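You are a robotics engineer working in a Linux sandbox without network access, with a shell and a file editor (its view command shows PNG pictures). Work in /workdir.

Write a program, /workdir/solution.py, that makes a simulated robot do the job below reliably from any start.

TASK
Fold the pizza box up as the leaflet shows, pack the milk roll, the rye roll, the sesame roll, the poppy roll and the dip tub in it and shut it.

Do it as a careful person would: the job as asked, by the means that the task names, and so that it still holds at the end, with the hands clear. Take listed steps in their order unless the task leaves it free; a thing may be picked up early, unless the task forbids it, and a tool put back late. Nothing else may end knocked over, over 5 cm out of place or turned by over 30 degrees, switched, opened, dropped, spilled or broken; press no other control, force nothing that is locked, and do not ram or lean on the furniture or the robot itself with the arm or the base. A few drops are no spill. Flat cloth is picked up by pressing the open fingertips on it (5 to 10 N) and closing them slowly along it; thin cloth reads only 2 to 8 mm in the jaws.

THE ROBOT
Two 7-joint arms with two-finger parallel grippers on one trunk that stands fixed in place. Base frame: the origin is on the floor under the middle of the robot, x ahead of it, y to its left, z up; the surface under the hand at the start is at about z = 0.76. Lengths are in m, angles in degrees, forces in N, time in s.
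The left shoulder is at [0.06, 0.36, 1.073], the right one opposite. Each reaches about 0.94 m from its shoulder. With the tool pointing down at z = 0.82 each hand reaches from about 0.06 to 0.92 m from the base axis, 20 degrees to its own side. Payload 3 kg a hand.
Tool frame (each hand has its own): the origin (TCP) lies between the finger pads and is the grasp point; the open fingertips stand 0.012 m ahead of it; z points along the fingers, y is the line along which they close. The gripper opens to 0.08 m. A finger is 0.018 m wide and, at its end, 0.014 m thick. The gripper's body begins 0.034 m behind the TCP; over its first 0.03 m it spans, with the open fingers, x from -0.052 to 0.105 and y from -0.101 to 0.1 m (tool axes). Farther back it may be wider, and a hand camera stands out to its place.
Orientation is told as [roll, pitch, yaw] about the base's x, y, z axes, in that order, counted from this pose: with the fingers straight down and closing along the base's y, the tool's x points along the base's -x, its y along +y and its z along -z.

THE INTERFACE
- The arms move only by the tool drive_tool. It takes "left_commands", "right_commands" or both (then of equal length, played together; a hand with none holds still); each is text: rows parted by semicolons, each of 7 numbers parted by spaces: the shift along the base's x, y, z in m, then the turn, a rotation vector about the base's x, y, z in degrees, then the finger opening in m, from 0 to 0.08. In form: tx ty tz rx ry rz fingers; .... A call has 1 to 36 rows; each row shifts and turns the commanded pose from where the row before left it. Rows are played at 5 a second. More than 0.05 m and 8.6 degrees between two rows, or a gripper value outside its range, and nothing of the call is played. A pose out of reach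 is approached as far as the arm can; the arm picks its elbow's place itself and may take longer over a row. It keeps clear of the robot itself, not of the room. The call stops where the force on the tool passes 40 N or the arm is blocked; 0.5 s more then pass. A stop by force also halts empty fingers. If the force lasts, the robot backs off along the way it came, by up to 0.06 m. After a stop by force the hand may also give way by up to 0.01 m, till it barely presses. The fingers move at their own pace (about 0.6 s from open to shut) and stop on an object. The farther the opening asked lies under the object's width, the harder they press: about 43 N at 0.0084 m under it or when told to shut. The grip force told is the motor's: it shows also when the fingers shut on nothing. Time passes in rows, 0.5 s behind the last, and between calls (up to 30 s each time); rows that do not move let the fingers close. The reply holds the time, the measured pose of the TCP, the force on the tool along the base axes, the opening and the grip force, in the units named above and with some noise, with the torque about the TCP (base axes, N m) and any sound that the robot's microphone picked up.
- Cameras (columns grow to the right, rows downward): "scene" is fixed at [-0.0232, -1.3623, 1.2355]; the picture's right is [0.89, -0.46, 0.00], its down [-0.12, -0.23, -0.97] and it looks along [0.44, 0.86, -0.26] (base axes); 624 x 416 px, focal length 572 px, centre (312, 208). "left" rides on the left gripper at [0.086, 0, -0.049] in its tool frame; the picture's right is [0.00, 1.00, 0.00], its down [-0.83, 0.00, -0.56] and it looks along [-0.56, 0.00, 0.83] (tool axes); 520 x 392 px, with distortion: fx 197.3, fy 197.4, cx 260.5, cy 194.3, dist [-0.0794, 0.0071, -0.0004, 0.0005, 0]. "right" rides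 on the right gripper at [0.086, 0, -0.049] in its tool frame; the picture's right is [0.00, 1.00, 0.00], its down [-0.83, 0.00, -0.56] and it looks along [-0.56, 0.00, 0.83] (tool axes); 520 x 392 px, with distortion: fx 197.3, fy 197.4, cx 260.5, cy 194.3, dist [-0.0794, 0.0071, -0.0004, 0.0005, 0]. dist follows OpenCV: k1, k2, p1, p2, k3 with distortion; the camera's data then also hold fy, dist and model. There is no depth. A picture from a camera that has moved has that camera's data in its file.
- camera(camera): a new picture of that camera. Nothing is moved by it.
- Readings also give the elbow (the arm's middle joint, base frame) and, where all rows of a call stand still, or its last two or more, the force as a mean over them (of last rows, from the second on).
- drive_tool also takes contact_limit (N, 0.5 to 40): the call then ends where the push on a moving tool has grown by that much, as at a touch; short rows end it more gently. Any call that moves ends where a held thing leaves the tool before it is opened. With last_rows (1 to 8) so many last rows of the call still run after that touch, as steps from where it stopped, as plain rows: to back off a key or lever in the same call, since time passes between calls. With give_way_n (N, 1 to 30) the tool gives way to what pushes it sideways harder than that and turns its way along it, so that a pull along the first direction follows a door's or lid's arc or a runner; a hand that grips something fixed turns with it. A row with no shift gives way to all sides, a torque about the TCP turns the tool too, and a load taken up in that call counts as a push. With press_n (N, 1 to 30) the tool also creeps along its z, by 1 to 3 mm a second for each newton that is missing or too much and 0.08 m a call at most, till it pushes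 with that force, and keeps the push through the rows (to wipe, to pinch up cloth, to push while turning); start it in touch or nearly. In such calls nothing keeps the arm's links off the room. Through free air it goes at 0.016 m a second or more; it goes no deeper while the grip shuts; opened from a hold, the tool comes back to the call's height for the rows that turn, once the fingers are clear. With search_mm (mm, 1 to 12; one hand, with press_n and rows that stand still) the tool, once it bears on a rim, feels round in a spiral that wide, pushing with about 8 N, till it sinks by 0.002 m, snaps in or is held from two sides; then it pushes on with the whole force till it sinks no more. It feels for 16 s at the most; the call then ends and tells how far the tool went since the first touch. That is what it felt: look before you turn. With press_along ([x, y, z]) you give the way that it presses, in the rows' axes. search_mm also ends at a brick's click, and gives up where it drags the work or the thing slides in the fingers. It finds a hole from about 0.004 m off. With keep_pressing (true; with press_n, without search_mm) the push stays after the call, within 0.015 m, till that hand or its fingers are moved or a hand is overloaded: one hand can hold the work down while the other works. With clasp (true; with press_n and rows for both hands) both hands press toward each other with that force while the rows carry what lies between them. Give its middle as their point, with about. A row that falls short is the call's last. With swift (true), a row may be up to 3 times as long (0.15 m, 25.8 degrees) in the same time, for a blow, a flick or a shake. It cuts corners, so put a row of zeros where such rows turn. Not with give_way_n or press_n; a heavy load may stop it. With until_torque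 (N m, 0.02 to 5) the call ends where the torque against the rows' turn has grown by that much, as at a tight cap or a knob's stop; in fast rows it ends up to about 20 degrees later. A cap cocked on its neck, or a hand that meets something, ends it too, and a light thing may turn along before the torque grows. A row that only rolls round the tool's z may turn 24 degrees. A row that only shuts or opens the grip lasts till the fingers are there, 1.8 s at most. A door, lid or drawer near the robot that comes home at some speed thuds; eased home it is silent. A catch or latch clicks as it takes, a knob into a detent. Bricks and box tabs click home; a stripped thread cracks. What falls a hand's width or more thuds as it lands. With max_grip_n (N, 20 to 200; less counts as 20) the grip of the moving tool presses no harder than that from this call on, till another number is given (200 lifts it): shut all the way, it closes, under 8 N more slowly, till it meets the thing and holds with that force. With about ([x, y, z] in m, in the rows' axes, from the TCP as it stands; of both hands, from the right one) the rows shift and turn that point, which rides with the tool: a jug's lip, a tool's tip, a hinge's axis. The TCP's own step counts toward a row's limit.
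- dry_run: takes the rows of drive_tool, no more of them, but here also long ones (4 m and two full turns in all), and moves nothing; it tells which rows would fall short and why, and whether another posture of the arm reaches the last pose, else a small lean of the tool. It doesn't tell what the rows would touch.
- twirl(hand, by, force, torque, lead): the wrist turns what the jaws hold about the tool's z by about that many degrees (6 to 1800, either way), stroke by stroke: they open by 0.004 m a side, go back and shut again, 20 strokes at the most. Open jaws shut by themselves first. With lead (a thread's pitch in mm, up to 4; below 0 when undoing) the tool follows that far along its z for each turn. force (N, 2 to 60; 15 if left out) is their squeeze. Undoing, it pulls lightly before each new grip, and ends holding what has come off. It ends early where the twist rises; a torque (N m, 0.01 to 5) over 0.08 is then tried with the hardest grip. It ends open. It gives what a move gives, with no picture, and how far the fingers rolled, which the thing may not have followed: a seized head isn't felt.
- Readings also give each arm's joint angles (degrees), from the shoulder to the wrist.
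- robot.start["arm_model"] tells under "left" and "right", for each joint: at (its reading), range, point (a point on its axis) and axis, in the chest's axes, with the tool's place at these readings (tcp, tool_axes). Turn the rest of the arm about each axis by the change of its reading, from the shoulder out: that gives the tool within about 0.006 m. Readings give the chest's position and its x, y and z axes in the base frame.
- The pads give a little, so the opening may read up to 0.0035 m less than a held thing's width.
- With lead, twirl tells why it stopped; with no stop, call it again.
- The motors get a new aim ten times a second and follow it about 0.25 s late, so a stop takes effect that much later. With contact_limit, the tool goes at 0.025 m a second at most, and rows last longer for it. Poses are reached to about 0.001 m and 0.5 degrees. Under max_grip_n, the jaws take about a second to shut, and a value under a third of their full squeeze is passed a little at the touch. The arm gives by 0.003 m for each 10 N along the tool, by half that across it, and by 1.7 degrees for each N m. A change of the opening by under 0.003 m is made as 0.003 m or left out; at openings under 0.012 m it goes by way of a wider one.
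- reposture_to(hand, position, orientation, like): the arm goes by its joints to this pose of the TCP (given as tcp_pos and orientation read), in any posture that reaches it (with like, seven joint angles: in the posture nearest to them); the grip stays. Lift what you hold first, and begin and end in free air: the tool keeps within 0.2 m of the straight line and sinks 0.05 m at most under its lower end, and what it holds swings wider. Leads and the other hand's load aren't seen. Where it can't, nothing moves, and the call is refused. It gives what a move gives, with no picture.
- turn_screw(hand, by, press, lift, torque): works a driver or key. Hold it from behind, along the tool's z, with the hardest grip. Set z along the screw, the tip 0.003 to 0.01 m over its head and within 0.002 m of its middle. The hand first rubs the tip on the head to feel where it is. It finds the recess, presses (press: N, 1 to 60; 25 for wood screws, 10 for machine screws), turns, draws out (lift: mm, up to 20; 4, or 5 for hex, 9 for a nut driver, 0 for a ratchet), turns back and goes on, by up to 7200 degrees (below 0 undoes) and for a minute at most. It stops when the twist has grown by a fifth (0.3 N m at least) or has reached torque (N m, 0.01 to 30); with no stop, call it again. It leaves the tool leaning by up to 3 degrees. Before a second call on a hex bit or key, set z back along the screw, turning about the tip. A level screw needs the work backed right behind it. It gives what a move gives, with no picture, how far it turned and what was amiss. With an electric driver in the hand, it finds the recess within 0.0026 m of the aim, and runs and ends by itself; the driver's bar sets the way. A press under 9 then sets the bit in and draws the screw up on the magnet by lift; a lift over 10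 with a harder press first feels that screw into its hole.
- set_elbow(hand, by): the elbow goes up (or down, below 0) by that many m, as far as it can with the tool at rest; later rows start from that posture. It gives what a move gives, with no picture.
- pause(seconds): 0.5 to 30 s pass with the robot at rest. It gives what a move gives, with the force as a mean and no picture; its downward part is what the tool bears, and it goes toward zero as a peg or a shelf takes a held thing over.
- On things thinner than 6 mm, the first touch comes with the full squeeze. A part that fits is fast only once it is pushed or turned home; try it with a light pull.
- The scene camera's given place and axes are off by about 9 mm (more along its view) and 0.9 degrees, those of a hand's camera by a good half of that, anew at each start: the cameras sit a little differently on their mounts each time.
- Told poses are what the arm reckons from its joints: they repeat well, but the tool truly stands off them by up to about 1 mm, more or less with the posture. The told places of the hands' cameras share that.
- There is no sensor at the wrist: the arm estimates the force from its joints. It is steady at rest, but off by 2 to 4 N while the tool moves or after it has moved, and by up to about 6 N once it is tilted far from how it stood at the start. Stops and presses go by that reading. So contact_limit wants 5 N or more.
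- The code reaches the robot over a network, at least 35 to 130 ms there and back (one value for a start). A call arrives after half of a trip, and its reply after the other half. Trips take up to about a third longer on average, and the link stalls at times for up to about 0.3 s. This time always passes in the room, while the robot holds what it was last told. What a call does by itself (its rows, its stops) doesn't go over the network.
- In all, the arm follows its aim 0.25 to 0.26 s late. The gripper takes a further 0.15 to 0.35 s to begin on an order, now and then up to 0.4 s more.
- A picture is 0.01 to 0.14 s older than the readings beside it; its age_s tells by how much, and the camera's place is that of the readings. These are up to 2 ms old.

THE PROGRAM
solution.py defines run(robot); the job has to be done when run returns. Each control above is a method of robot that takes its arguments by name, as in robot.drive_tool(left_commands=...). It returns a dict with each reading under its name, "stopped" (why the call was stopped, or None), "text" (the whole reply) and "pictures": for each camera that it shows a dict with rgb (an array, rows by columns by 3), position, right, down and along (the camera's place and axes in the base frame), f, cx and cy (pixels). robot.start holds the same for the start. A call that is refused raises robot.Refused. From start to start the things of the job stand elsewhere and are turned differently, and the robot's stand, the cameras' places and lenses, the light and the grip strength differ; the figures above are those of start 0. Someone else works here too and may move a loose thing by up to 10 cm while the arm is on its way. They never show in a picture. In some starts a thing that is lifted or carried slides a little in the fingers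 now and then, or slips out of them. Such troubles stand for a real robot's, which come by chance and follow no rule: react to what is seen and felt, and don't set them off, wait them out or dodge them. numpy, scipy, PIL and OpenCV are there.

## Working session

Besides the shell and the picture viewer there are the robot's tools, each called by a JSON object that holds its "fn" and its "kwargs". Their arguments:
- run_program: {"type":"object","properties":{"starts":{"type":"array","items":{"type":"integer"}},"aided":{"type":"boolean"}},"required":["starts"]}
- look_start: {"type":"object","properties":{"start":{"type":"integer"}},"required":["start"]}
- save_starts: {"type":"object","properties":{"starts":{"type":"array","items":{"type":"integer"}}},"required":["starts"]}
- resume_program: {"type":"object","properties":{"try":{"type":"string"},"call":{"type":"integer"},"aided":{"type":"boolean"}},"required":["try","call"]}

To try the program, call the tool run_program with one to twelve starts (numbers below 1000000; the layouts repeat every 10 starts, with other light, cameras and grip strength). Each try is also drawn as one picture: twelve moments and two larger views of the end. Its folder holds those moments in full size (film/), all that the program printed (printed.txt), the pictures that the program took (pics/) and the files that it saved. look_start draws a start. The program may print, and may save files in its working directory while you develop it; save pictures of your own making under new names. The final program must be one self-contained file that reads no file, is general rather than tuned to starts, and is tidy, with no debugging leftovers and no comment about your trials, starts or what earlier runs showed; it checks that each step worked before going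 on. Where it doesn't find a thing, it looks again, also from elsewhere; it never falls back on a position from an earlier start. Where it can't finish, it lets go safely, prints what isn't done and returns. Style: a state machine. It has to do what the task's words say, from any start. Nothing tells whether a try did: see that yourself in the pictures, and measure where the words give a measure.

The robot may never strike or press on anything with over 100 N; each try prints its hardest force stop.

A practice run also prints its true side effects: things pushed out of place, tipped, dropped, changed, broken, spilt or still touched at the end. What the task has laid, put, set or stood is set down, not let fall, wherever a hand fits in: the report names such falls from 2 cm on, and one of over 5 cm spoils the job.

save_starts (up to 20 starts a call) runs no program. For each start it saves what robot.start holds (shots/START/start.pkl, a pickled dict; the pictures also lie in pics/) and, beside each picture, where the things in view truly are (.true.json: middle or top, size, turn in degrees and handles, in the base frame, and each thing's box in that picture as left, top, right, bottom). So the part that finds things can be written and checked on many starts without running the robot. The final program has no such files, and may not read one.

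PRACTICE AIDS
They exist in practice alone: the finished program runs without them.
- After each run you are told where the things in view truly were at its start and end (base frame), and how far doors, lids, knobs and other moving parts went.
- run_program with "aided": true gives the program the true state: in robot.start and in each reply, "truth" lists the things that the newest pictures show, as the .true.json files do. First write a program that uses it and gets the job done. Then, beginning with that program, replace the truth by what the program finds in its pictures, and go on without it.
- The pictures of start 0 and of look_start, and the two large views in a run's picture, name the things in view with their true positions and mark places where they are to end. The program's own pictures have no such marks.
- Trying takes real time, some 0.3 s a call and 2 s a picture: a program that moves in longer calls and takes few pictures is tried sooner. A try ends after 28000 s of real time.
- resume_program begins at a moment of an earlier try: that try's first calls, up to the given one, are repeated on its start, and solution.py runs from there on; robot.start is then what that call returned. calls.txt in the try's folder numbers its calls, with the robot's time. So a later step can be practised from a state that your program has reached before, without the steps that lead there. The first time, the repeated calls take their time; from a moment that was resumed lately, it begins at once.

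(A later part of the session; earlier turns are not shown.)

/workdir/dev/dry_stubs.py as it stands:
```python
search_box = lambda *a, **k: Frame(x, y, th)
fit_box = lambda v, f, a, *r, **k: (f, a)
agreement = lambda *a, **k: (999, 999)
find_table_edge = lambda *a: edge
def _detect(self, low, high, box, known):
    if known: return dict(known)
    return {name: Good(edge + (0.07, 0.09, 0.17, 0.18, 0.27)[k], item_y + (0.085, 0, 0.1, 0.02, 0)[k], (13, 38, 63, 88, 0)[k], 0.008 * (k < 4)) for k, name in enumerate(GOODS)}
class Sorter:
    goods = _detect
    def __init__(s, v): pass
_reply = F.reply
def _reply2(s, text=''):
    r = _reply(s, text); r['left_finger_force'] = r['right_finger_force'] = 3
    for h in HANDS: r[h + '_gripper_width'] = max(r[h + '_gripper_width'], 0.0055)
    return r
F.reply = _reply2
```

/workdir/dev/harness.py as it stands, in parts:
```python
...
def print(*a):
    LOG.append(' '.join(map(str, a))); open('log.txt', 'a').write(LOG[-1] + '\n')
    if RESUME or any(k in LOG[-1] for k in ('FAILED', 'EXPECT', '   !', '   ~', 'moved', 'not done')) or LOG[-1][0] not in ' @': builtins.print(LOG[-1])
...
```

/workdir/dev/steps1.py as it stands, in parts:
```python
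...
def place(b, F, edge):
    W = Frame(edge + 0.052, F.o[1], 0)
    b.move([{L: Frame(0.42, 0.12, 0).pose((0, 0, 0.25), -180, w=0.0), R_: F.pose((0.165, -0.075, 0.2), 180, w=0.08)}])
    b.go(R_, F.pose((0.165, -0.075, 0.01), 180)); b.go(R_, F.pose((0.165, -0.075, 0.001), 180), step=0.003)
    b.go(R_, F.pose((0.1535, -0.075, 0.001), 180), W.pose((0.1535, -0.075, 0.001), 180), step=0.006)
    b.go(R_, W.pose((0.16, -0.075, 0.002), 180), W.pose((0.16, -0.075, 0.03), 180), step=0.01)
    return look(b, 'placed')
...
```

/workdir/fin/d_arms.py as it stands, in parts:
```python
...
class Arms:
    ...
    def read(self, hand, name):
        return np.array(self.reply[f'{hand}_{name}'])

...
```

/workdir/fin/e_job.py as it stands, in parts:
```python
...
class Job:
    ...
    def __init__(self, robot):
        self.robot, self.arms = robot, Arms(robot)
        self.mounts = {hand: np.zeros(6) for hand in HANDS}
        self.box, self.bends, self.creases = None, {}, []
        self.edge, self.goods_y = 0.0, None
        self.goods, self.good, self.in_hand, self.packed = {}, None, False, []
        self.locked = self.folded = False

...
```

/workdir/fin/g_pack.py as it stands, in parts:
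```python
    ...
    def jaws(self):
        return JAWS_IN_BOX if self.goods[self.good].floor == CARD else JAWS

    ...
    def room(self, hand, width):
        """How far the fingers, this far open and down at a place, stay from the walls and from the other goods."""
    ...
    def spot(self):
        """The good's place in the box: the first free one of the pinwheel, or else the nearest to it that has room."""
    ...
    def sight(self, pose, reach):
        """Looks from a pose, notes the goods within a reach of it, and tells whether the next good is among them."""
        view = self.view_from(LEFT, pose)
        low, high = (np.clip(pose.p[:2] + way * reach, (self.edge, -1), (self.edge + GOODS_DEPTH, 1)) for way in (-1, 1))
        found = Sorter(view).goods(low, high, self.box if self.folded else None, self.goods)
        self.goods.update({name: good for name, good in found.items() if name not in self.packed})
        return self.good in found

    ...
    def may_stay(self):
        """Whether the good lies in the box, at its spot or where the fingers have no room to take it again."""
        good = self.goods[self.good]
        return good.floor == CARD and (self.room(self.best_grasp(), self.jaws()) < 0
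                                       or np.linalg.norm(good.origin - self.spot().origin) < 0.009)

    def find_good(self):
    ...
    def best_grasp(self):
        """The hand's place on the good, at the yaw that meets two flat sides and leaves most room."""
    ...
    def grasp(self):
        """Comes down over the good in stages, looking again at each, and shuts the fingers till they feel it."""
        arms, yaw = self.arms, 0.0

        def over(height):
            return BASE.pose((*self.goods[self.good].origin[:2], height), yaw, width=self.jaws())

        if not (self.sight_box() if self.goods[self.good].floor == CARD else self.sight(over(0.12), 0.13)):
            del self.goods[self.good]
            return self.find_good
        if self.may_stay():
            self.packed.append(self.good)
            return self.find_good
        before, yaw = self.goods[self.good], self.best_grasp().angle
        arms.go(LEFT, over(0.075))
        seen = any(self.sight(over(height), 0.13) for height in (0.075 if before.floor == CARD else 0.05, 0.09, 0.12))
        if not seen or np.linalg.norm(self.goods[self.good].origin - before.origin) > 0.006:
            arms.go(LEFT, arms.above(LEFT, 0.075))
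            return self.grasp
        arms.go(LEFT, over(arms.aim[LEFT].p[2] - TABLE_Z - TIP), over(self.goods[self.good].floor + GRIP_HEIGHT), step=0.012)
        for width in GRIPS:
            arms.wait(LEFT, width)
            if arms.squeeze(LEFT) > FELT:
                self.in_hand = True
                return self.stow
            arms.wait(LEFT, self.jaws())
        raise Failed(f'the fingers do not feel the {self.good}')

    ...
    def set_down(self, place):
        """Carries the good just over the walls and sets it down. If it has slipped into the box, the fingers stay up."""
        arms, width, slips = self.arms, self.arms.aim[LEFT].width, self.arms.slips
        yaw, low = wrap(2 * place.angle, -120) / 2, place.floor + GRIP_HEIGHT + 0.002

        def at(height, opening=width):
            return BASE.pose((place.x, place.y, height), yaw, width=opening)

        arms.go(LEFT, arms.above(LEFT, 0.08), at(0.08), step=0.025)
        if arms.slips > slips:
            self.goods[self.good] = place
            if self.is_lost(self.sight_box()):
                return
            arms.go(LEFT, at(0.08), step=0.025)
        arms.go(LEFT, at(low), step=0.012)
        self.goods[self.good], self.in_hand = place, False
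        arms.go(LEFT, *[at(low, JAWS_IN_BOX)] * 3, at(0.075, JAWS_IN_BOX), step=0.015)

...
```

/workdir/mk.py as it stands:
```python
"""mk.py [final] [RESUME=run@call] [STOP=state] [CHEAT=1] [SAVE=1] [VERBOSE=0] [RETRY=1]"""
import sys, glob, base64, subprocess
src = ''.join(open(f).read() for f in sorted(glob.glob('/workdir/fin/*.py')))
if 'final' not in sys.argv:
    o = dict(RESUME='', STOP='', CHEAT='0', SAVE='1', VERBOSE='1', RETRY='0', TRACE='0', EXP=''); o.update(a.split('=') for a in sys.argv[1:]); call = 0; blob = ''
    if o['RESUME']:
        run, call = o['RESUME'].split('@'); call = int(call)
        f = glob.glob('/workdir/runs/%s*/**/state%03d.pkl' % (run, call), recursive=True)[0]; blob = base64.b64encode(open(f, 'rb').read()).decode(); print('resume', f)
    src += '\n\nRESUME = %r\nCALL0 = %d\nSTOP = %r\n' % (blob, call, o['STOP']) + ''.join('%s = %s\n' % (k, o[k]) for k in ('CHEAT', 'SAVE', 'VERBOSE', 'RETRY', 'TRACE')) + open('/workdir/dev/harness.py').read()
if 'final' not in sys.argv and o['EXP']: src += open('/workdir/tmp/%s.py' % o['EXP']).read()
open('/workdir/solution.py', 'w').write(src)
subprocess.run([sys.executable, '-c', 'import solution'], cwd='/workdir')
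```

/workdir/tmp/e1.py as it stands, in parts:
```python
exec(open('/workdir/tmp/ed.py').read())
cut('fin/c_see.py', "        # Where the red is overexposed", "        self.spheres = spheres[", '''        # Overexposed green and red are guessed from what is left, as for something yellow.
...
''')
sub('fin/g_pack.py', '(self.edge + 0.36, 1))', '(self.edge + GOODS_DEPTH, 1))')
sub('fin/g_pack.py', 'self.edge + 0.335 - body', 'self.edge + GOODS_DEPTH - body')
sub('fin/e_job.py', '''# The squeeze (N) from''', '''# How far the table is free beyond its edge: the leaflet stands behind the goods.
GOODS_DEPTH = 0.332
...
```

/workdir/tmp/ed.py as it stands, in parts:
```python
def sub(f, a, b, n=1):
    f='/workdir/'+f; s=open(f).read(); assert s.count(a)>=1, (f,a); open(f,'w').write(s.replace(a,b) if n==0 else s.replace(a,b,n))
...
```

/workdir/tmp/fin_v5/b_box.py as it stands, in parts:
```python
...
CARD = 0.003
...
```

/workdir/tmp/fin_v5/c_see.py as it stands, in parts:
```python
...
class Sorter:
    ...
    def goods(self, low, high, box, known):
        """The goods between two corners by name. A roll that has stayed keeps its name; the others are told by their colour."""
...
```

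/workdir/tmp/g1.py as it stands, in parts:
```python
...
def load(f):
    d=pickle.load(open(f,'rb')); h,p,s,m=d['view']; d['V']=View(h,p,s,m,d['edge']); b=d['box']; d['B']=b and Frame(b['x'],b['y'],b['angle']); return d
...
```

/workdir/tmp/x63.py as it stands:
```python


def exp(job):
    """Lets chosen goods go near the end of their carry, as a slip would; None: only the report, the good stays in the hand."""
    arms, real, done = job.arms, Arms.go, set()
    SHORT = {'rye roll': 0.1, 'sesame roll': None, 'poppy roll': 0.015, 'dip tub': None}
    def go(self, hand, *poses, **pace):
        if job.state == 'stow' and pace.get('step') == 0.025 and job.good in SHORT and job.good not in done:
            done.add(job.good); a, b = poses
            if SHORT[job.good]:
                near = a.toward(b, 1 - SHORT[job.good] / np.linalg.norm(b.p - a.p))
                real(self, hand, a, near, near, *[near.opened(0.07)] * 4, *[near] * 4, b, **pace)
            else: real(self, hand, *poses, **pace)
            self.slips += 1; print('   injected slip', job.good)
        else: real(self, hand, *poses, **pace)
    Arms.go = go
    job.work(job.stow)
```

{"fn": "resume_program", "kwargs": {"try": "124_start3075", "call": 318, "aided": true}}

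```text
start 3075: the program ran to its end; ended at 974 s after 219 calls; force stops 0; side effects: none; picture: runs/135_start3075/film.png
truly, at the start (base frame, m): pizza box middle [0.717, -0.247, 0.761], turned -176.0 degrees; milk roll middle [0.582, 0.175, 0.782], turned -87.0 degrees; pizza box inside top [0.717, -0.248, 0.763], turned -176.0 degrees; rye roll middle [0.587, 0.092, 0.781], turned -62.0 degrees; sesame roll middle [0.668, 0.18, 0.781], turned -37.0 degrees; poppy roll middle [0.672, 0.096, 0.781], turned -12.0 degrees; dip tub middle [0.775, 0.09, 0.773], turned -90.0 degrees; pizza box right side middle [0.599, -0.256, 0.761], turned to 0.0 degrees (shut 90.0, open 0.0); pizza box right front ear middle [0.59, -0.133, 0.761], turned to -0.0 degrees (shut 90.0, open 0.0); bread board middle [0.627, 0.136, 0.764], turned -87.0 degrees; pizza box front wall middle [0.707, -0.124, 0.761], turned to -0.0 degrees (shut 90.0, open 0.0); pizza box right back ear middle [0.608, -0.378, 0.761], turned to 0.0 degrees (shut 90.0, open 0.0); pizza box wall top middle [0.705, -0.094, 0.761], turned to -0.0 degrees (shut 90.0, open 0.0); pizza box inner wall middle [0.703, -0.065, 0.761], turned to -0.0 degrees (shut 90.0, open 0.0); pizza box back wall middle [0.726, -0.37, 0.761], turned to -0.0 degrees (shut 90.0, open 0.0); pizza box leaflet middle [0.93, 0.21, 0.893], turned -75.0 degrees
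truly, at the end (base frame, m): pizza box wall top middle [0.622, -0.006, 0.815], turned to 87.5 degrees (shut 90.0, open 0.0); pizza box lid middle [0.619, -0.107, 0.811], turned to 94.3 degrees (shut 90.0, open 0.0); pizza box inner wall middle [0.622, -0.01, 0.789], turned to 92.2 degrees (shut 90.0, open 0.0); pizza box lid flap middle [0.622, -0.014, 0.786], turned to 85.0 degrees (shut 90.0, open 0.0); pizza box front wall middle [0.622, -0.003, 0.788], turned to 89.5 degrees (shut 90.0, open 0.0); pizza box right lid wing middle [0.533, -0.101, 0.79], turned to 91.6 degrees (shut 90.0, open 0.0); pizza box right side middle [0.528, -0.097, 0.788], turned to 89.8 degrees (shut 90.0, open 0.0); pizza box left side middle [0.71, -0.103, 0.788], turned to 90.4 degrees (shut 90.0, open 0.0); pizza box back wall middle [0.616, -0.197, 0.788], turned to 87.7 degrees (shut 90.0, open 0.0); bread board middle [0.627, 0.136, 0.764], turned -87.0 degrees; pizza box leaflet middle [0.93, 0.21, 0.893], turned -75.0 degrees
truly, parts that move: pizza box right side turns from 90 (shut) to 0 (open) degrees: 0 at the start, 0 to 89.8 on the way, 89.8 at the end; pizza box right front ear turns from 90 (shut) to 0 (open) degrees: -0 at the start, -0 to 89.6 on the way, 89.6 at the end; pizza box front wall turns from 90 (shut) to 0 (open) degrees: -0 at the start, -0 to 89.5 on the way, 89.5 at the end; pizza box right back ear turns from 90 (shut) to 0 (open) degrees: 0 at the start, 0 to 90 on the way, 89.5 at the end; pizza box wall top turns from 90 (shut) to 0 (open) degrees: -0 at the start, -0 to 87.8 on the way, 87.5 at the end; pizza box inner wall turns from 90 (shut) to 0 (open) degrees: -0 at the start, -0 to 92.2 on the way, 92.2 at the end; pizza box back wall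 turns from 90 (shut) to 0 (open) degrees: -0 at the start, -0 to 90.5 on the way, 87.7 at the end; pizza box lid flap turns from 90 (shut) to 0 (open) degrees: 49.6 at the start, 49.3 to 96.4 on the way, 85 at the end
ded pose is now the 
   feel 47.3 47.3/1.1 47.3/1.4 47.3/0.8 47.3/0.4 47.3/0.6 47.3/0.7 = 0.62
   - 379 grasp stopped in row 2 (left hand): the held thing left the tool; the commanded pose is now the 
   feel 45.7 46.1/0.9 46.1/1.0 46.1/0.5 46.1/0.9 46.1/1.4 46.1/0.9 = 0.92
@385 stow
   injected slip sesame roll
@394 grasp
   see 396 sesame roll [ 1. -0.] yaw -4 floor 0.003/0.003 lies [1. 0.] tilt 0
@396 find_good
@397 grasp
   see 399 poppy roll [0. 1.] yaw -3 floor 0.008/0.008 
   see 402 poppy roll [0. 1.] yaw -3 floor 0.008/0.008 
   feel 50.5 49.9/0.2 49.9/0.1 49.9/0.1 49.9/0.3 49.9/0.3 49.9/0.3 = 0.25
   feel 48.9 50.2/0.1 49.0/2.8 48.4/0.1 48.4/0.3 48.4/0.0 48.4/0.6 = 0.25
   - 418 grasp stopped in row 3 (left hand): the held thing left the tool; the commanded pose is now the 
   feel 47.3 46.7/1.4 46.7/0.3 46.7/0.9 46.7/1.2 46.7/0.9 46.7/0.7 = 0.93
@424 stow
   injected slip poppy roll
   ! stayed behind 430 poppy roll
   feel 47.3 47.6/0.0 47.6/0.0 47.6/0.0 47.6/0.1 47.6/0.0 47.6/0.1 = 0.05
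@435 grasp
   see 437 poppy roll [2. 2.] yaw 1 floor 0.003/-0.005 lies [19.  9.] tilt 24
   see 440 poppy roll None lies [19.  9.] tilt 24
   see 442 poppy roll None lies [19.  9.] tilt 24
   see 444 poppy roll None lies [19.  9.] tilt 24
@445 grasp
   see 447 poppy roll [2. 2.] yaw 1 floor 0.003/-0.005 lies [19.  9.] tilt 24
   see 450 poppy roll None lies [19.  9.] tilt 24
   see 452 poppy roll None lies [19.  9.] tilt 24
   see 454 poppy roll [2. 4.] yaw -15 floor 0.003/-0.005 lies [19.  9.] tilt 24
   feel 50.5 50.5/0.1 50.5/0.0 50.5/0.1 50.5/0.0 50.5/0.0 50.5/0.0 = 0.03
   feel 48.9 48.7/0.8 48.7/0.2 48.7/0.6 48.7/0.0 48.7/0.5 48.7/0.1 = 0.30
   - 470 grasp stopped in row 2 (left hand): the held thing left the tool; the commanded pose is now the 
   feel 47.3 46.4/1.0 46.4/1.3 46.4/0.8 46.4/1.3 46.4/1.5 46.4/0.9 = 1.12
@476 stow
@482 grasp
   see 484 poppy roll [ 1. -0.] yaw -2 floor 0.003/0.003 lies [-1.  2.] tilt 0
@484 find_good
@485 grasp
   see 487 dip tub [1. 1.] yaw 11 floor 0.000/0.000 
   see 490 dip tub [0. 1.] yaw -12 floor 0.000/0.000 
   feel 50.5 51.9/18.8 51.9/18.8 51.9/18.6 51.9/18.6 51.9/18.7 51.9/18.6 = 18.62
@497 stow
   injected slip dip tub
@506 grasp
   see 508 dip tub [ 2. -1.] yaw 2 floor 0.003/0.003 lies [0. 1.] tilt 0
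@508 find_good
@508 raise_lid
   look 513 (0.611 -0.104 -0.2) err 0.1 -0.1 -0.5 267/306 | bw 24/? lid -1/-2
@519 tuck_flap
@528 press_lid
   look 537 (0.619 -0.100 -1.9) err 0.1 0.1 -0.4 413/474 | bw 89/88 lid 89/94
```

```bash
cd /workdir && head -22 runs/135_start3075/log.txt | cut -c1-150; python - <<'EOF'
exec(open('/workdir/tmp/ed.py').read())
sub('fin/g_pack.py','''seen = any(self.sight(over(height), 0.13) for height in (0.075 if before.floor == CARD else 0.05, 0.09, 0.12))''','''seen = before.floor == CARD or any(self.sight(over(height), 0.13) for height in (0.05, 0.09, 0.12))''')
EOF
sed -i "s/SHORT = .*/SHORT = {'rye roll': 0.118, 'sesame roll': 0.09, 'poppy roll': 0.06, 'dip tub': 0.008}/" tmp/x63.py
python mk.py RESUME=124_start3075@318 EXP=x63 VERBOSE=0 RETRY=1
```

```text
@318 stow
   injected slip rye roll
   ! stayed behind 324 rye roll
   feel 50.5 50.5/0.0 50.5/0.1 50.5/0.1 50.5/0.0 50.5/0.0 50.5/0.1 = 0.05
@329 grasp
   see 331 rye roll [ 2. -0.] yaw -3 floor 0.003/0.003 lies [-22.  99.] tilt 0
   see 334 rye roll [1. 1.] yaw -3 floor 0.003/0.003 lies [-22.  99.] tilt 0
   feel 50.5 51.3/6.7 51.3/6.3 51.3/6.7 51.3/6.6 51.3/6.5 51.3/7.2 = 6.75
@341 stow
@347 grasp
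   see 349 rye roll [ 1. -0.] yaw 1 floor 0.003/0.003 lies [0. 1.] tilt 0
@349 find_good
@350 grasp
   see 352 sesame roll [-0.  0.] yaw 3 floor 0.008/0.008 
   see 355 sesame roll [-0.  1.] yaw 0 floor 0.008/0.008 
   feel 50.5 50.2/0.1 50.2/0.0 50.2/0.1 50.2/0.0 50.2/0.0 50.2/0.1 = 0.05
   feel 48.9 49.9/0.0 49.9/0.1 49.9/0.1 49.9/0.1 49.9/0.1 49.9/0.0 = 0.08
   - 371 grasp stopped in row 4 (left hand): the held thing left the tool; the commanded pose is now the 
   feel 47.3 47.3/1.1 47.3/1.4 47.3/0.8 47.3/0.4 47.3/0.6 47.3/0.7 = 0.62
   - 379 grasp stopped in row 2 (left hand): the held thing left the tool; the commanded pose is now the 
   feel 45.7 46.1/0.9 46.1/1.0 46.1/0.5 46.1/0.9 46.1/1.4 46.1/0.9 = 0.92
@385 stow
resume /workdir/runs/124_start3075/state318.pkl
```

{"fn": "resume_program", "kwargs": {"try": "124_start3075", "call": 318, "aided": true}}

```text
start 3075: the program ran to its end; ended at 911 s after 166 calls; force stops 0; side effects: knot roll was dropped, not set down; knot roll was dropped, not set down; knot roll was dropped, not set down; picture: runs/136_start3075/film.png
truly, at the start (base frame, m): pizza box middle [0.717, -0.247, 0.761], turned -176.0 degrees; milk roll middle [0.582, 0.175, 0.782], turned -87.0 degrees; pizza box inside top [0.717, -0.248, 0.763], turned -176.0 degrees; rye roll middle [0.587, 0.092, 0.781], turned -62.0 degrees; sesame roll middle [0.668, 0.18, 0.781], turned -37.0 degrees; poppy roll middle [0.672, 0.096, 0.781], turned -12.0 degrees; dip tub middle [0.775, 0.09, 0.773], turned -90.0 degrees; pizza box right side middle [0.599, -0.256, 0.761], turned to 0.0 degrees (shut 90.0, open 0.0); pizza box right front ear middle [0.59, -0.133, 0.761], turned to -0.0 degrees (shut 90.0, open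 0.0); bread board middle [0.627, 0.136, 0.764], turned -87.0 degrees; pizza box front wall middle [0.707, -0.124, 0.761], turned to -0.0 degrees (shut 90.0, open 0.0); pizza box right back ear middle [0.608, -0.378, 0.761], turned to 0.0 degrees (shut 90.0, open 0.0); pizza box wall top middle [0.705, -0.094, 0.761], turned to -0.0 degrees (shut 90.0, open 0.0); pizza box inner wall middle [0.703, -0.065, 0.761], turned to -0.0 degrees (shut 90.0, open 0.0); pizza box back wall middle [0.726, -0.37, 0.761], turned to -0.0 degrees (shut 90.0, open 0.0); pizza box leaflet middle [0.93, 0.21, 0.893], turned -75.0 degrees
truly, at the end (base frame, m): pizza box wall top middle [0.619, -0.006, 0.815], turned to 87.7 degrees (shut 90.0, open 0.0); pizza box lid middle [0.617, -0.107, 0.811], turned to 94.3 degrees (shut 90.0, open 0.0); pizza box inner wall middle [0.619, -0.01, 0.789], turned to 91.9 degrees (shut 90.0, open 0.0); pizza box lid flap middle [0.618, -0.015, 0.786], turned to 85.1 degrees (shut 90.0, open 0.0); pizza box front wall middle [0.619, -0.003, 0.788], turned to 89.5 degrees (shut 90.0, open 0.0); pizza box right lid wing middle [0.53, -0.103, 0.79], turned to 91.4 degrees (shut 90.0, open 0.0); pizza box right side middle [0.525, -0.098, 0.788], turned to 89.8 degrees (shut 90.0, open 0.0); pizza box left lid wing middle [0.703, -0.106, 0.79], turned to 91.6 degrees (shut 90.0, open 0.0); pizza box left side middle [0.709, -0.101, 0.788], turned to 89.9 degrees (shut 90.0, open 0.0); pizza box back wall middle [0.615, -0.198, 0.788], turned to 87.7 degrees (shut 90.0, open 0.0); bread board middle [0.627, 0.136, 0.764], turned -87.0 degrees; pizza box leaflet middle [0.93, 0.21, 0.893], turned -75.0 degrees
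truly, parts that move: pizza box right side turns from 90 (shut) to 0 (open) degrees: 0 at the start, 0 to 89.8 on the way, 89.8 at the end; pizza box right front ear turns from 90 (shut) to 0 (open) degrees: -0 at the start, -0 to 89.6 on the way, 89.6 at the end; pizza box front wall turns from 90 (shut) to 0 (open) degrees: -0 at the start, -0 to 89.8 on the way, 89.5 at the end; pizza box right back ear turns from 90 (shut) to 0 (open) degrees: 0 at the start, 0 to 90 on the way, 89.5 at the end; pizza box wall top turns from 90 (shut) to 0 (open) degrees: -0 at the start, -0 to 87.8 on the way, 87.7 at the end; pizza box inner wall turns from 90 (shut) to 0 (open) degrees: -0 at the start, -0 to 91.9 on the way, 91.9 at the end; pizza box back wall turns from 90 (shut) to 0 (open) degrees: -0 at the start, -0 to 90.5 on the way, 87.7 at the end; pizza box lid flap turns from 90 (shut) to 0 (open) degrees: 49.6 at the start, 49.4 to 96.2 on the way, 85.1 at the end
@318 stow
   injected slip rye roll
   ! stayed behind 324 rye roll
   feel 50.5 50.5/0.0 50.5/0.1 50.5/0.1 50.5/0.0 50.5/0.0 50.5/0.1 = 0.05
@329 grasp
   see 331 rye roll [ 2. -1.] yaw -4 floor 0.003/0.003 lies [-25. 117.] tilt 0
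@331 find_good
@332 grasp
   see 334 sesame roll [0. 0.] yaw 7 floor 0.008/0.008 
   see 337 sesame roll [-0.  1.] yaw -1 floor 0.008/0.008 
   feel 50.5 50.5/0.1 50.5/0.1 50.5/0.1 50.5/0.1 50.5/0.0 50.5/0.0 = 0.05
   feel 48.9 48.7/0.1 48.7/0.3 48.7/0.8 48.7/0.4 48.7/0.0 48.7/0.2 = 0.35
   - 353 grasp stopped in row 3 (left hand): the held thing left the tool; the commanded pose is now the 
   feel 47.3 46.7/0.8 46.7/1.4 46.7/0.9 46.7/1.5 46.7/0.9 46.7/0.5 = 0.95
@359 stow
   injected slip sesame roll
   ! stayed behind 365 sesame roll
   feel 47.3 47.6/0.0 47.6/0.0 47.6/0.0 47.6/0.1 47.6/0.1 47.6/0.0 = 0.05
@370 grasp
   see 372 sesame roll [ 3. -2.] yaw 15 floor 0.003/-0.006 lies [-15.   3.] tilt 28
@372 find_good
@373 grasp
   see 375 poppy roll [0. 1.] yaw 1 floor 0.008/0.008 
   see 378 poppy roll [0. 1.] yaw -3 floor 0.008/0.008 
   feel 50.5 50.5/0.1 50.5/0.0 50.5/0.2 50.5/0.0 50.5/0.1 50.5/0.1 = 0.10
   feel 48.9 48.7/0.0 48.7/0.4 48.7/0.3 48.7/0.1 48.7/0.2 48.7/0.3 = 0.23
   - 394 grasp stopped in row 2 (left hand): the held thing left the tool; the commanded pose is now the 
   feel 47.3 46.4/1.2 46.4/1.2 46.4/1.1 46.4/1.0 46.4/0.9 46.4/1.2 = 1.05
@400 stow
   injected slip poppy roll
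   ! stayed behind 406 poppy roll
   feel 47.3 47.3/0.0 47.3/0.1 47.3/0.1 47.3/0.1 47.3/0.0 47.3/0.0 = 0.05
@411 grasp
   see 413 poppy roll [ 2. -1.] yaw -7 floor 0.003/-0.004 lies [  67. -119.] tilt 170
@413 find_good
@414 grasp
   see 416 dip tub [1. 0.] yaw 3 floor 0.000/0.000 
   see 419 dip tub [0. 1.] yaw -8 floor 0.000/0.000 
   feel 50.5 51.9/18.4 51.9/18.2 51.9/18.7 51.9/18.6 51.9/17.9 51.9/18.5 = 18.42
@426 stow
   injected slip dip tub
   ! stayed behind 432 dip tub
   feel 50.5 50.8/0.1 50.8/0.0 50.8/0.1 50.8/0.0 50.8/0.0 50.8/0.0 = 0.03
@437 grasp
   see 439 dip tub [ 2. -0.] yaw 38 floor 0.003/0.003 lies [5. 3.] tilt 0
   feel 50.5 51.9/18.6 51.9/18.5 51.9/18.1 51.9/18.7 51.9/18.3 51.9/18.8 = 18.47
@447 stow
@453 grasp
   see 455 dip tub [ 2. -0.] yaw -26 floor 0.003/0.003 lies [-2. -5.] tilt 0
@455 find_good
@455 raise_lid
   look 460 (0.611 -0.105 -0.3) err -0.1 -0.2 -0.5 267/306 | bw 24/? lid -1/-2
@466 tuck_flap
@475 press_lid
   look 484 (0.617 -0.100 -1.0) err 0.6 -0.5 -0.4 367/444 | bw 89/88 lid 89/94
```

```bash
cd /workdir && python - <<'EOF'
exec(open('/workdir/tmp/ed.py').read())
sub('fin/g_pack.py','''        """Whether the good lies in the box, at its spot or where the fingers have no room to take it again."""
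        good = self.goods[self.good]
        return good.floor == CARD and (self.room(self.best_grasp(), self.jaws()) < 0
                                       or np.linalg.norm(good.origin - self.spot().origin) < 0.009)
''','''        """Whether the good lies in the box, where it was set down or where the fingers have no room to take it again."""
        good = self.goods[self.good]
        as_set = np.linalg.norm(good.origin - self.set_at) < 0.009
        return good.floor == CARD and (as_set or self.room(self.best_grasp(), self.jaws()) < 0)
''')
sub('fin/g_pack.py','self.goods[self.good], self.in_hand = place, False','self.goods[self.good], self.set_at, self.in_hand = place, place.origin, False')
sub('fin/e_job.py','''        self.goods, self.good, self.in_hand, self.packed = {}, None, False, []
''','''        self.goods, self.packed = {}, []
        self.good, self.in_hand, self.set_at = None, False, np.zeros(3)
''')
EOF
sed -i "s/SHORT = .*/SHORT = {'rye roll': 0.004, 'sesame roll': 0.002, 'poppy roll': 0.003, 'dip tub': 0.002}/" tmp/x63.py
python mk.py RESUME=124_start3075@318 EXP=x63 VERBOSE=0 RETRY=1
```

```text
resume /workdir/runs/124_start3075/state318.pkl
```

{"fn": "resume_program", "kwargs": {"try": "124_start3075", "call": 318, "aided": true}}

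```text
start 3075: the program ran to its end; ended at 1042 s after 273 calls; force stops 0; side effects: none; picture: runs/137_start3075/film.png
truly, at the start (base frame, m): pizza box middle [0.717, -0.247, 0.761], turned -176.0 degrees; milk roll middle [0.582, 0.175, 0.782], turned -87.0 degrees; pizza box inside top [0.717, -0.248, 0.763], turned -176.0 degrees; rye roll middle [0.587, 0.092, 0.781], turned -62.0 degrees; sesame roll middle [0.668, 0.18, 0.781], turned -37.0 degrees; poppy roll middle [0.672, 0.096, 0.781], turned -12.0 degrees; dip tub middle [0.775, 0.09, 0.773], turned -90.0 degrees; pizza box right side middle [0.599, -0.256, 0.761], turned to 0.0 degrees (shut 90.0, open 0.0); pizza box right front ear middle [0.59, -0.133, 0.761], turned to -0.0 degrees (shut 90.0, open 0.0); bread board middle [0.627, 0.136, 0.764], turned -87.0 degrees; pizza box front wall middle [0.707, -0.124, 0.761], turned to -0.0 degrees (shut 90.0, open 0.0); pizza box right back ear middle [0.608, -0.378, 0.761], turned to 0.0 degrees (shut 90.0, open 0.0); pizza box wall top middle [0.705, -0.094, 0.761], turned to -0.0 degrees (shut 90.0, open 0.0); pizza box inner wall middle [0.703, -0.065, 0.761], turned to -0.0 degrees (shut 90.0, open 0.0); pizza box back wall middle [0.726, -0.37, 0.761], turned to -0.0 degrees (shut 90.0, open 0.0); pizza box leaflet middle [0.93, 0.21, 0.893], turned -75.0 degrees
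truly, at the end (base frame, m): pizza box wall top middle [0.621, -0.005, 0.815], turned to 87.5 degrees (shut 90.0, open 0.0); pizza box lid middle [0.618, -0.105, 0.811], turned to 94.3 degrees (shut 90.0, open 0.0); pizza box inner wall middle [0.621, -0.009, 0.789], turned to 91.8 degrees (shut 90.0, open 0.0); pizza box lid flap middle [0.62, -0.013, 0.786], turned to 85.4 degrees (shut 90.0, open 0.0); pizza box front wall middle [0.621, -0.001, 0.788], turned to 89.5 degrees (shut 90.0, open 0.0); pizza box right lid wing middle [0.532, -0.101, 0.79], turned to 91.5 degrees (shut 90.0, open 0.0); pizza box right side middle [0.527, -0.096, 0.788], turned to 89.8 degrees (shut 90.0, open 0.0); pizza box left side middle [0.71, -0.1, 0.788], turned to 90.3 degrees (shut 90.0, open 0.0); pizza box back wall middle [0.616, -0.196, 0.788], turned to 87.7 degrees (shut 90.0, open 0.0); bread board middle [0.627, 0.136, 0.764], turned -87.0 degrees; pizza box leaflet middle [0.93, 0.21, 0.893], turned -75.0 degrees
truly, parts that move: pizza box right side turns from 90 (shut) to 0 (open) degrees: 0 at the start, 0 to 89.8 on the way, 89.8 at the end; pizza box right front ear turns from 90 (shut) to 0 (open) degrees: -0 at the start, -0 to 89.6 on the way, 89.6 at the end; pizza box front wall turns from 90 (shut) to 0 (open) degrees: -0 at the start, -0 to 89.5 on the way, 89.5 at the end; pizza box right back ear turns from 90 (shut) to 0 (open) degrees: 0 at the start, 0 to 90 on the way, 89.5 at the end; pizza box wall top turns from 90 (shut) to 0 (open) degrees: -0 at the start, -0 to 87.8 on the way, 87.5 at the end; pizza box inner wall turns from 90 (shut) to 0 (open) degrees: -0 at the start, -0 to 91.8 on the way, 91.8 at the end; pizza box back wall turns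 from 90 (shut) to 0 (open) degrees: -0 at the start, -0 to 90.5 on the way, 87.7 at the end; pizza box lid flap turns from 90 (shut) to 0 (open) degrees: 49.6 at the start, 49 to 97.3 on the way, 85.4 at the end
/1.1 46.4/0.9 46.4/1.3 = 1.03
@419 stow
@425 grasp
   see 427 sesame roll [ 1. -0.] yaw 0 floor 0.003/0.003 lies [-2.  0.] tilt 0
@427 find_good
@428 grasp
   see 430 poppy roll [0. 1.] yaw 1 floor 0.008/0.008 
   see 433 poppy roll [0. 0.] yaw -3 floor 0.008/0.008 
   feel 50.5 50.5/0.0 50.5/0.1 50.5/0.0 50.5/0.0 50.5/0.0 50.5/0.1 = 0.03
   feel 48.9 48.7/0.2 48.7/0.6 48.7/0.6 48.7/0.5 48.7/0.1 48.7/0.9 = 0.53
   - 449 grasp stopped in row 2 (left hand): the held thing left the tool; the commanded pose is now the 
   feel 47.3 46.4/1.3 46.4/1.4 46.4/1.0 46.4/1.4 46.4/0.2 46.4/0.7 = 0.82
@455 stow
   injected slip poppy roll
   ! stayed behind 461 poppy roll
   feel 47.3 47.6/0.1 47.6/0.0 47.6/0.1 47.6/0.2 47.6/0.1 47.6/0.1 = 0.12
@466 grasp
   see 468 poppy roll [1. 0.] yaw 0 floor 0.003/0.003 lies [2. 2.] tilt 0
   feel 50.5 50.5/0.0 50.5/0.1 50.5/0.0 50.5/0.1 50.5/0.0 50.5/0.1 = 0.05
   feel 48.9 48.7/0.2 48.7/0.3 48.7/0.0 48.7/0.3 48.7/0.3 48.7/0.3 = 0.22
   - 485 grasp stopped in row 2 (left hand): the held thing left the tool; the commanded pose is now the 
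   feel 47.3 46.7/1.0 46.7/0.9 46.7/1.0 46.7/1.0 46.7/1.5 46.7/1.3 = 1.20
@491 stow
@497 grasp
   see 499 poppy roll [1. 0.] yaw 1 floor 0.003/0.003 lies [-0.  0.] tilt 0
@499 find_good
@500 grasp
   see 502 dip tub [0. 0.] yaw -4 floor 0.000/0.000 
   see 505 dip tub [1. 1.] yaw 7 floor 0.000/0.000 
   feel 50.5 51.9/18.0 51.9/18.5 51.9/18.9 51.9/18.5 51.9/18.1 51.9/18.1 = 18.40
@512 stow
   ! 513 stow stopped in row 5 (left hand): the held thing left the tool; the commanded pose is now the 
   ! stayed behind 516 dip tub
   feel 50.5 50.5/0.1 50.5/0.1 50.5/0.0 50.5/0.0 50.5/0.0 50.5/0.0 = 0.00
@521 grasp
   see 523 dip tub [0. 0.] yaw -7 floor 0.000/0.000 
   see 526 dip tub [0. 1.] yaw -3 floor 0.000/0.000 
   feel 50.5 51.6/18.5 51.6/18.2 51.6/18.6 51.6/18.7 51.6/18.7 51.6/18.1 = 18.52
@533 stow
   injected slip dip tub
   ! stayed behind 539 dip tub
   feel 50.5 50.5/0.0 50.5/0.1 50.5/0.0 50.5/0.0 50.5/0.0 50.5/0.0 = 0.00
@544 grasp
   see 546 dip tub [2. 0.] yaw -2 floor 0.003/0.003 lies [-1.  0.] tilt 0
   feel 50.5 51.9/18.0 51.9/18.5 51.9/19.0 51.9/17.9 51.9/18.4 51.9/18.6 = 18.48
@554 stow
@560 grasp
   see 562 dip tub [1. 0.] yaw 26 floor 0.003/0.003 lies [-1. -1.] tilt 0
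@562 find_good
@562 raise_lid
   look 567 (0.611 -0.104 -0.2) err -0.1 -0.2 -0.5 267/306 | bw 24/? lid -1/-2
@573 tuck_flap
@582 press_lid
   look 591 (0.618 -0.098 -1.2) err 0.2 -0.1 -0.5 398/475 | bw 88/88 lid 90/94
```

```bash
cd /workdir && sed -i "s/SHORT = .*/SHORT = {'dip tub': 0.045}/" tmp/x63.py && python mk.py RESUME=124_start3075@411 EXP=x63 VERBOSE=0 RETRY=1
```

```text
resume /workdir/runs/124_start3075/state411.pkl
```

{"fn": "resume_program", "kwargs": {"try": "124_start3075", "call": 411, "aided": true}}

```text
start 3075: the program ran to its end; ended at 874 s after 40 calls; force stops 0; side effects: dip tub was dropped, not set down; picture: runs/138_start3075/film.png
truly, at the start (base frame, m): pizza box middle [0.717, -0.247, 0.761], turned -176.0 degrees; milk roll middle [0.582, 0.175, 0.782], turned -87.0 degrees; pizza box inside top [0.717, -0.248, 0.763], turned -176.0 degrees; rye roll middle [0.587, 0.092, 0.781], turned -62.0 degrees; sesame roll middle [0.668, 0.18, 0.781], turned -37.0 degrees; poppy roll middle [0.672, 0.096, 0.781], turned -12.0 degrees; dip tub middle [0.775, 0.09, 0.773], turned -90.0 degrees; pizza box right side middle [0.599, -0.256, 0.761], turned to 0.0 degrees (shut 90.0, open 0.0); pizza box right front ear middle [0.59, -0.133, 0.761], turned to -0.0 degrees (shut 90.0, open 0.0); bread board middle [0.627, 0.136, 0.764], turned -87.0 degrees; pizza box front wall middle [0.707, -0.124, 0.761], turned to -0.0 degrees (shut 90.0, open 0.0); pizza box right back ear middle [0.608, -0.378, 0.761], turned to 0.0 degrees (shut 90.0, open 0.0); pizza box wall top middle [0.705, -0.094, 0.761], turned to -0.0 degrees (shut 90.0, open 0.0); pizza box inner wall middle [0.703, -0.065, 0.761], turned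 to -0.0 degrees (shut 90.0, open 0.0); pizza box back wall middle [0.726, -0.37, 0.761], turned to -0.0 degrees (shut 90.0, open 0.0); pizza box leaflet middle [0.93, 0.21, 0.893], turned -75.0 degrees
truly, at the end (base frame, m): pizza box wall top middle [0.62, -0.006, 0.815], turned to 87.6 degrees (shut 90.0, open 0.0); pizza box lid middle [0.619, -0.106, 0.811], turned to 94.3 degrees (shut 90.0, open 0.0); pizza box inner wall middle [0.62, -0.01, 0.789], turned to 91.7 degrees (shut 90.0, open 0.0); pizza box lid flap middle [0.62, -0.014, 0.786], turned to 85.3 degrees (shut 90.0, open 0.0); pizza box front wall middle [0.621, -0.002, 0.788], turned to 89.5 degrees (shut 90.0, open 0.0); pizza box right lid wing middle [0.532, -0.102, 0.79], turned to 91.6 degrees (shut 90.0, open 0.0); pizza box right side middle [0.527, -0.098, 0.788], turned to 89.8 degrees (shut 90.0, open 0.0); pizza box left lid wing middle [0.705, -0.105, 0.79], turned to 91.0 degrees (shut 90.0, open 0.0); pizza box left side middle [0.71, -0.101, 0.788], turned to 90.4 degrees (shut 90.0, open 0.0); pizza box back wall middle [0.617, -0.197, 0.788], turned to 87.7 degrees (shut 90.0, open 0.0); bread board middle [0.627, 0.136, 0.764], turned -87.0 degrees; pizza box leaflet middle [0.93, 0.21, 0.893], turned -75.0 degrees
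truly, parts that move: pizza box right side turns from 90 (shut) to 0 (open) degrees: 0 at the start, 0 to 89.8 on the way, 89.8 at the end; pizza box right front ear turns from 90 (shut) to 0 (open) degrees: -0 at the start, -0 to -0 on the way, -0 at the end; pizza box front wall turns from 90 (shut) to 0 (open) degrees: -0 at the start, -0 to 90.1 on the way, 89.5 at the end; pizza box right back ear turns from 90 (shut) to 0 (open) degrees: 0 at the start, 0 to 90 on the way, 89.5 at the end; pizza box wall top turns from 90 (shut) to 0 (open) degrees: -0 at the start, -0 to 87.8 on the way, 87.6 at the end; pizza box inner wall turns from 90 (shut) to 0 (open) degrees: -0 at the start, -0 to 91.7 on the way, 91.7 at the end; pizza box back wall turns from 90 (shut) to 0 (open) degrees: -0 at the start, -0 to 90.5 on the way, 87.7 at the end; pizza box lid flap turns from 90 (shut) to 0 (open) degrees: 49.6 at the start, 49.3 to 96.7 on the way, 85.3 at the end
@411 stow
   injected slip dip tub
@420 grasp
   moved dip tub [16. 55.] 0.003 hand z 0.125
   see 422 dip tub [ 2. -1.] yaw 23 floor 0.003/0.003 lies [16. 56.] tilt 180
@422 find_good
@422 raise_lid
   look 427 (0.611 -0.104 -0.2) err 0.1 -0.2 -0.5 267/306 | bw 24/? lid -1/-2
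@433 tuck_flap
@442 press_lid
   look 451 (0.619 -0.099 -1.0) err 0.1 0.1 -0.4 401/478 | bw 89/88 lid 89/94
```

```bash
cd /workdir && python - <<'EOF'
import pickle,cv2,numpy as np,glob
fs=sorted(glob.glob('/workdir/runs/138_start3075/goods4*.pkl'))[:3]
D=[pickle.load(open(f,'rb')) for f in fs]
for f,d in zip(fs,D): t=d['true'].get('dip tub'); print(f[-12:],t and (t['centre'],t['tilt']))
cv2.imwrite('/workdir/tmp/v.png',np.hstack([d['view'][1]['rgb'][...,::-1] for d in D]))
EOF
```

```text
goods414.pkl ([0.776, 0.091, 0.833], 0)
goods417.pkl ([0.624, -0.057, 0.786], 154)
goods422.pkl ([0.627, -0.051, 0.776], 180)
```

View /workdir/tmp/v.png

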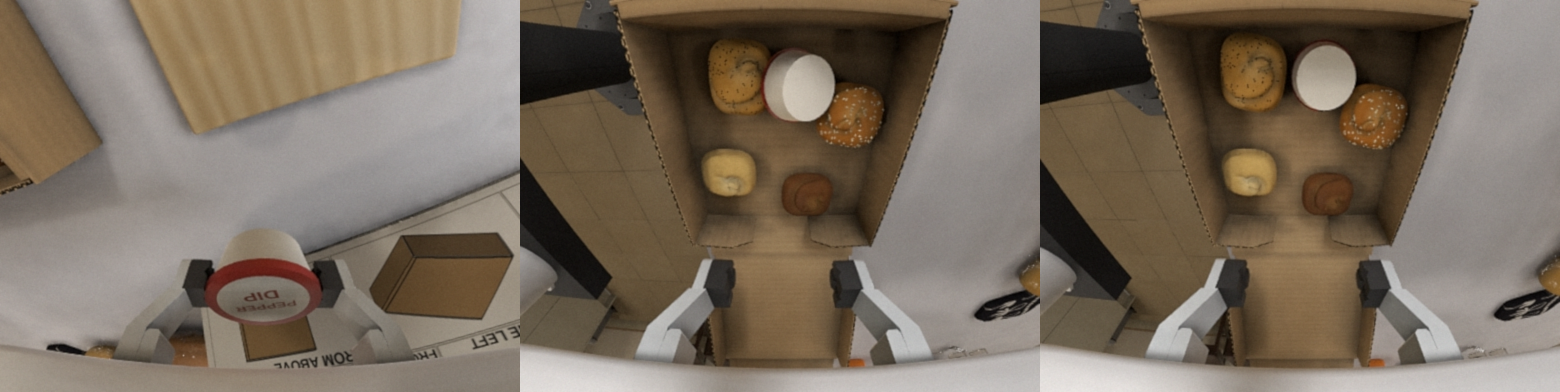

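```bash
cd /workdir && python mk.py final && wc -l solution.py && python dev/dry.py 0123456789 2>&1 | tail -40
```

```text
1628 solution.py
time 789.0000000000263
== layout 2
inner_wall   | gap=-3(hand/hand inner_wall+48)
lock_tabs    | gap=7(hand/hand look+8<lock_tabs+23)
flap         | ml=8(j4 flap+13)
time 792.0000000000263
== layout 3
inner_wall   | gap=-3(hand/hand inner_wall+48)
lock_tabs    | gap=7(hand/hand look+8<lock_tabs+23)
flap         | ml=8(j4 flap+13)
time 789.0000000000263
== layout 4
inner_wall   | gap=-3(hand/hand inner_wall+48)
lock_tabs    | gap=7(hand/hand look+8<lock_tabs+23)
time 789.4000000000262
== layout 5
inner_wall   | gap=-3(hand/hand inner_wall+48)
lock_tabs    | gap=7(hand/hand look+8<lock_tabs+23)
flap         | ml=8(j4 flap+13)
time 778.6000000000241
== layout 6
inner_wall   | gap=-3(hand/hand inner_wall+48)
lock_tabs    | gap=7(hand/hand look+8<lock_tabs+23)
flap         | ml=8(j4 flap+13)
time 792.0000000000265
== layout 7
inner_wall   | gap=-3(hand/hand inner_wall+48)
lock_tabs    | gap=7(hand/hand look+8<lock_tabs+23)
flap         | ml=8(j4 flap+13)
time 788.2000000000261
== layout 8
inner_wall   | gap=-3(hand/hand inner_wall+48)
lock_tabs    | gap=7(hand/hand look+8<lock_tabs+23)
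flap         | ml=8(j4 flap+13)
time 778.8000000000239
== layout 9
inner_wall   | gap=-3(hand/hand inner_wall+48)
lock_tabs    | gap=7(hand/hand look+8<lock_tabs+23)
flap         | ml=8(j4 flap+13)
time 788.8000000000262
```

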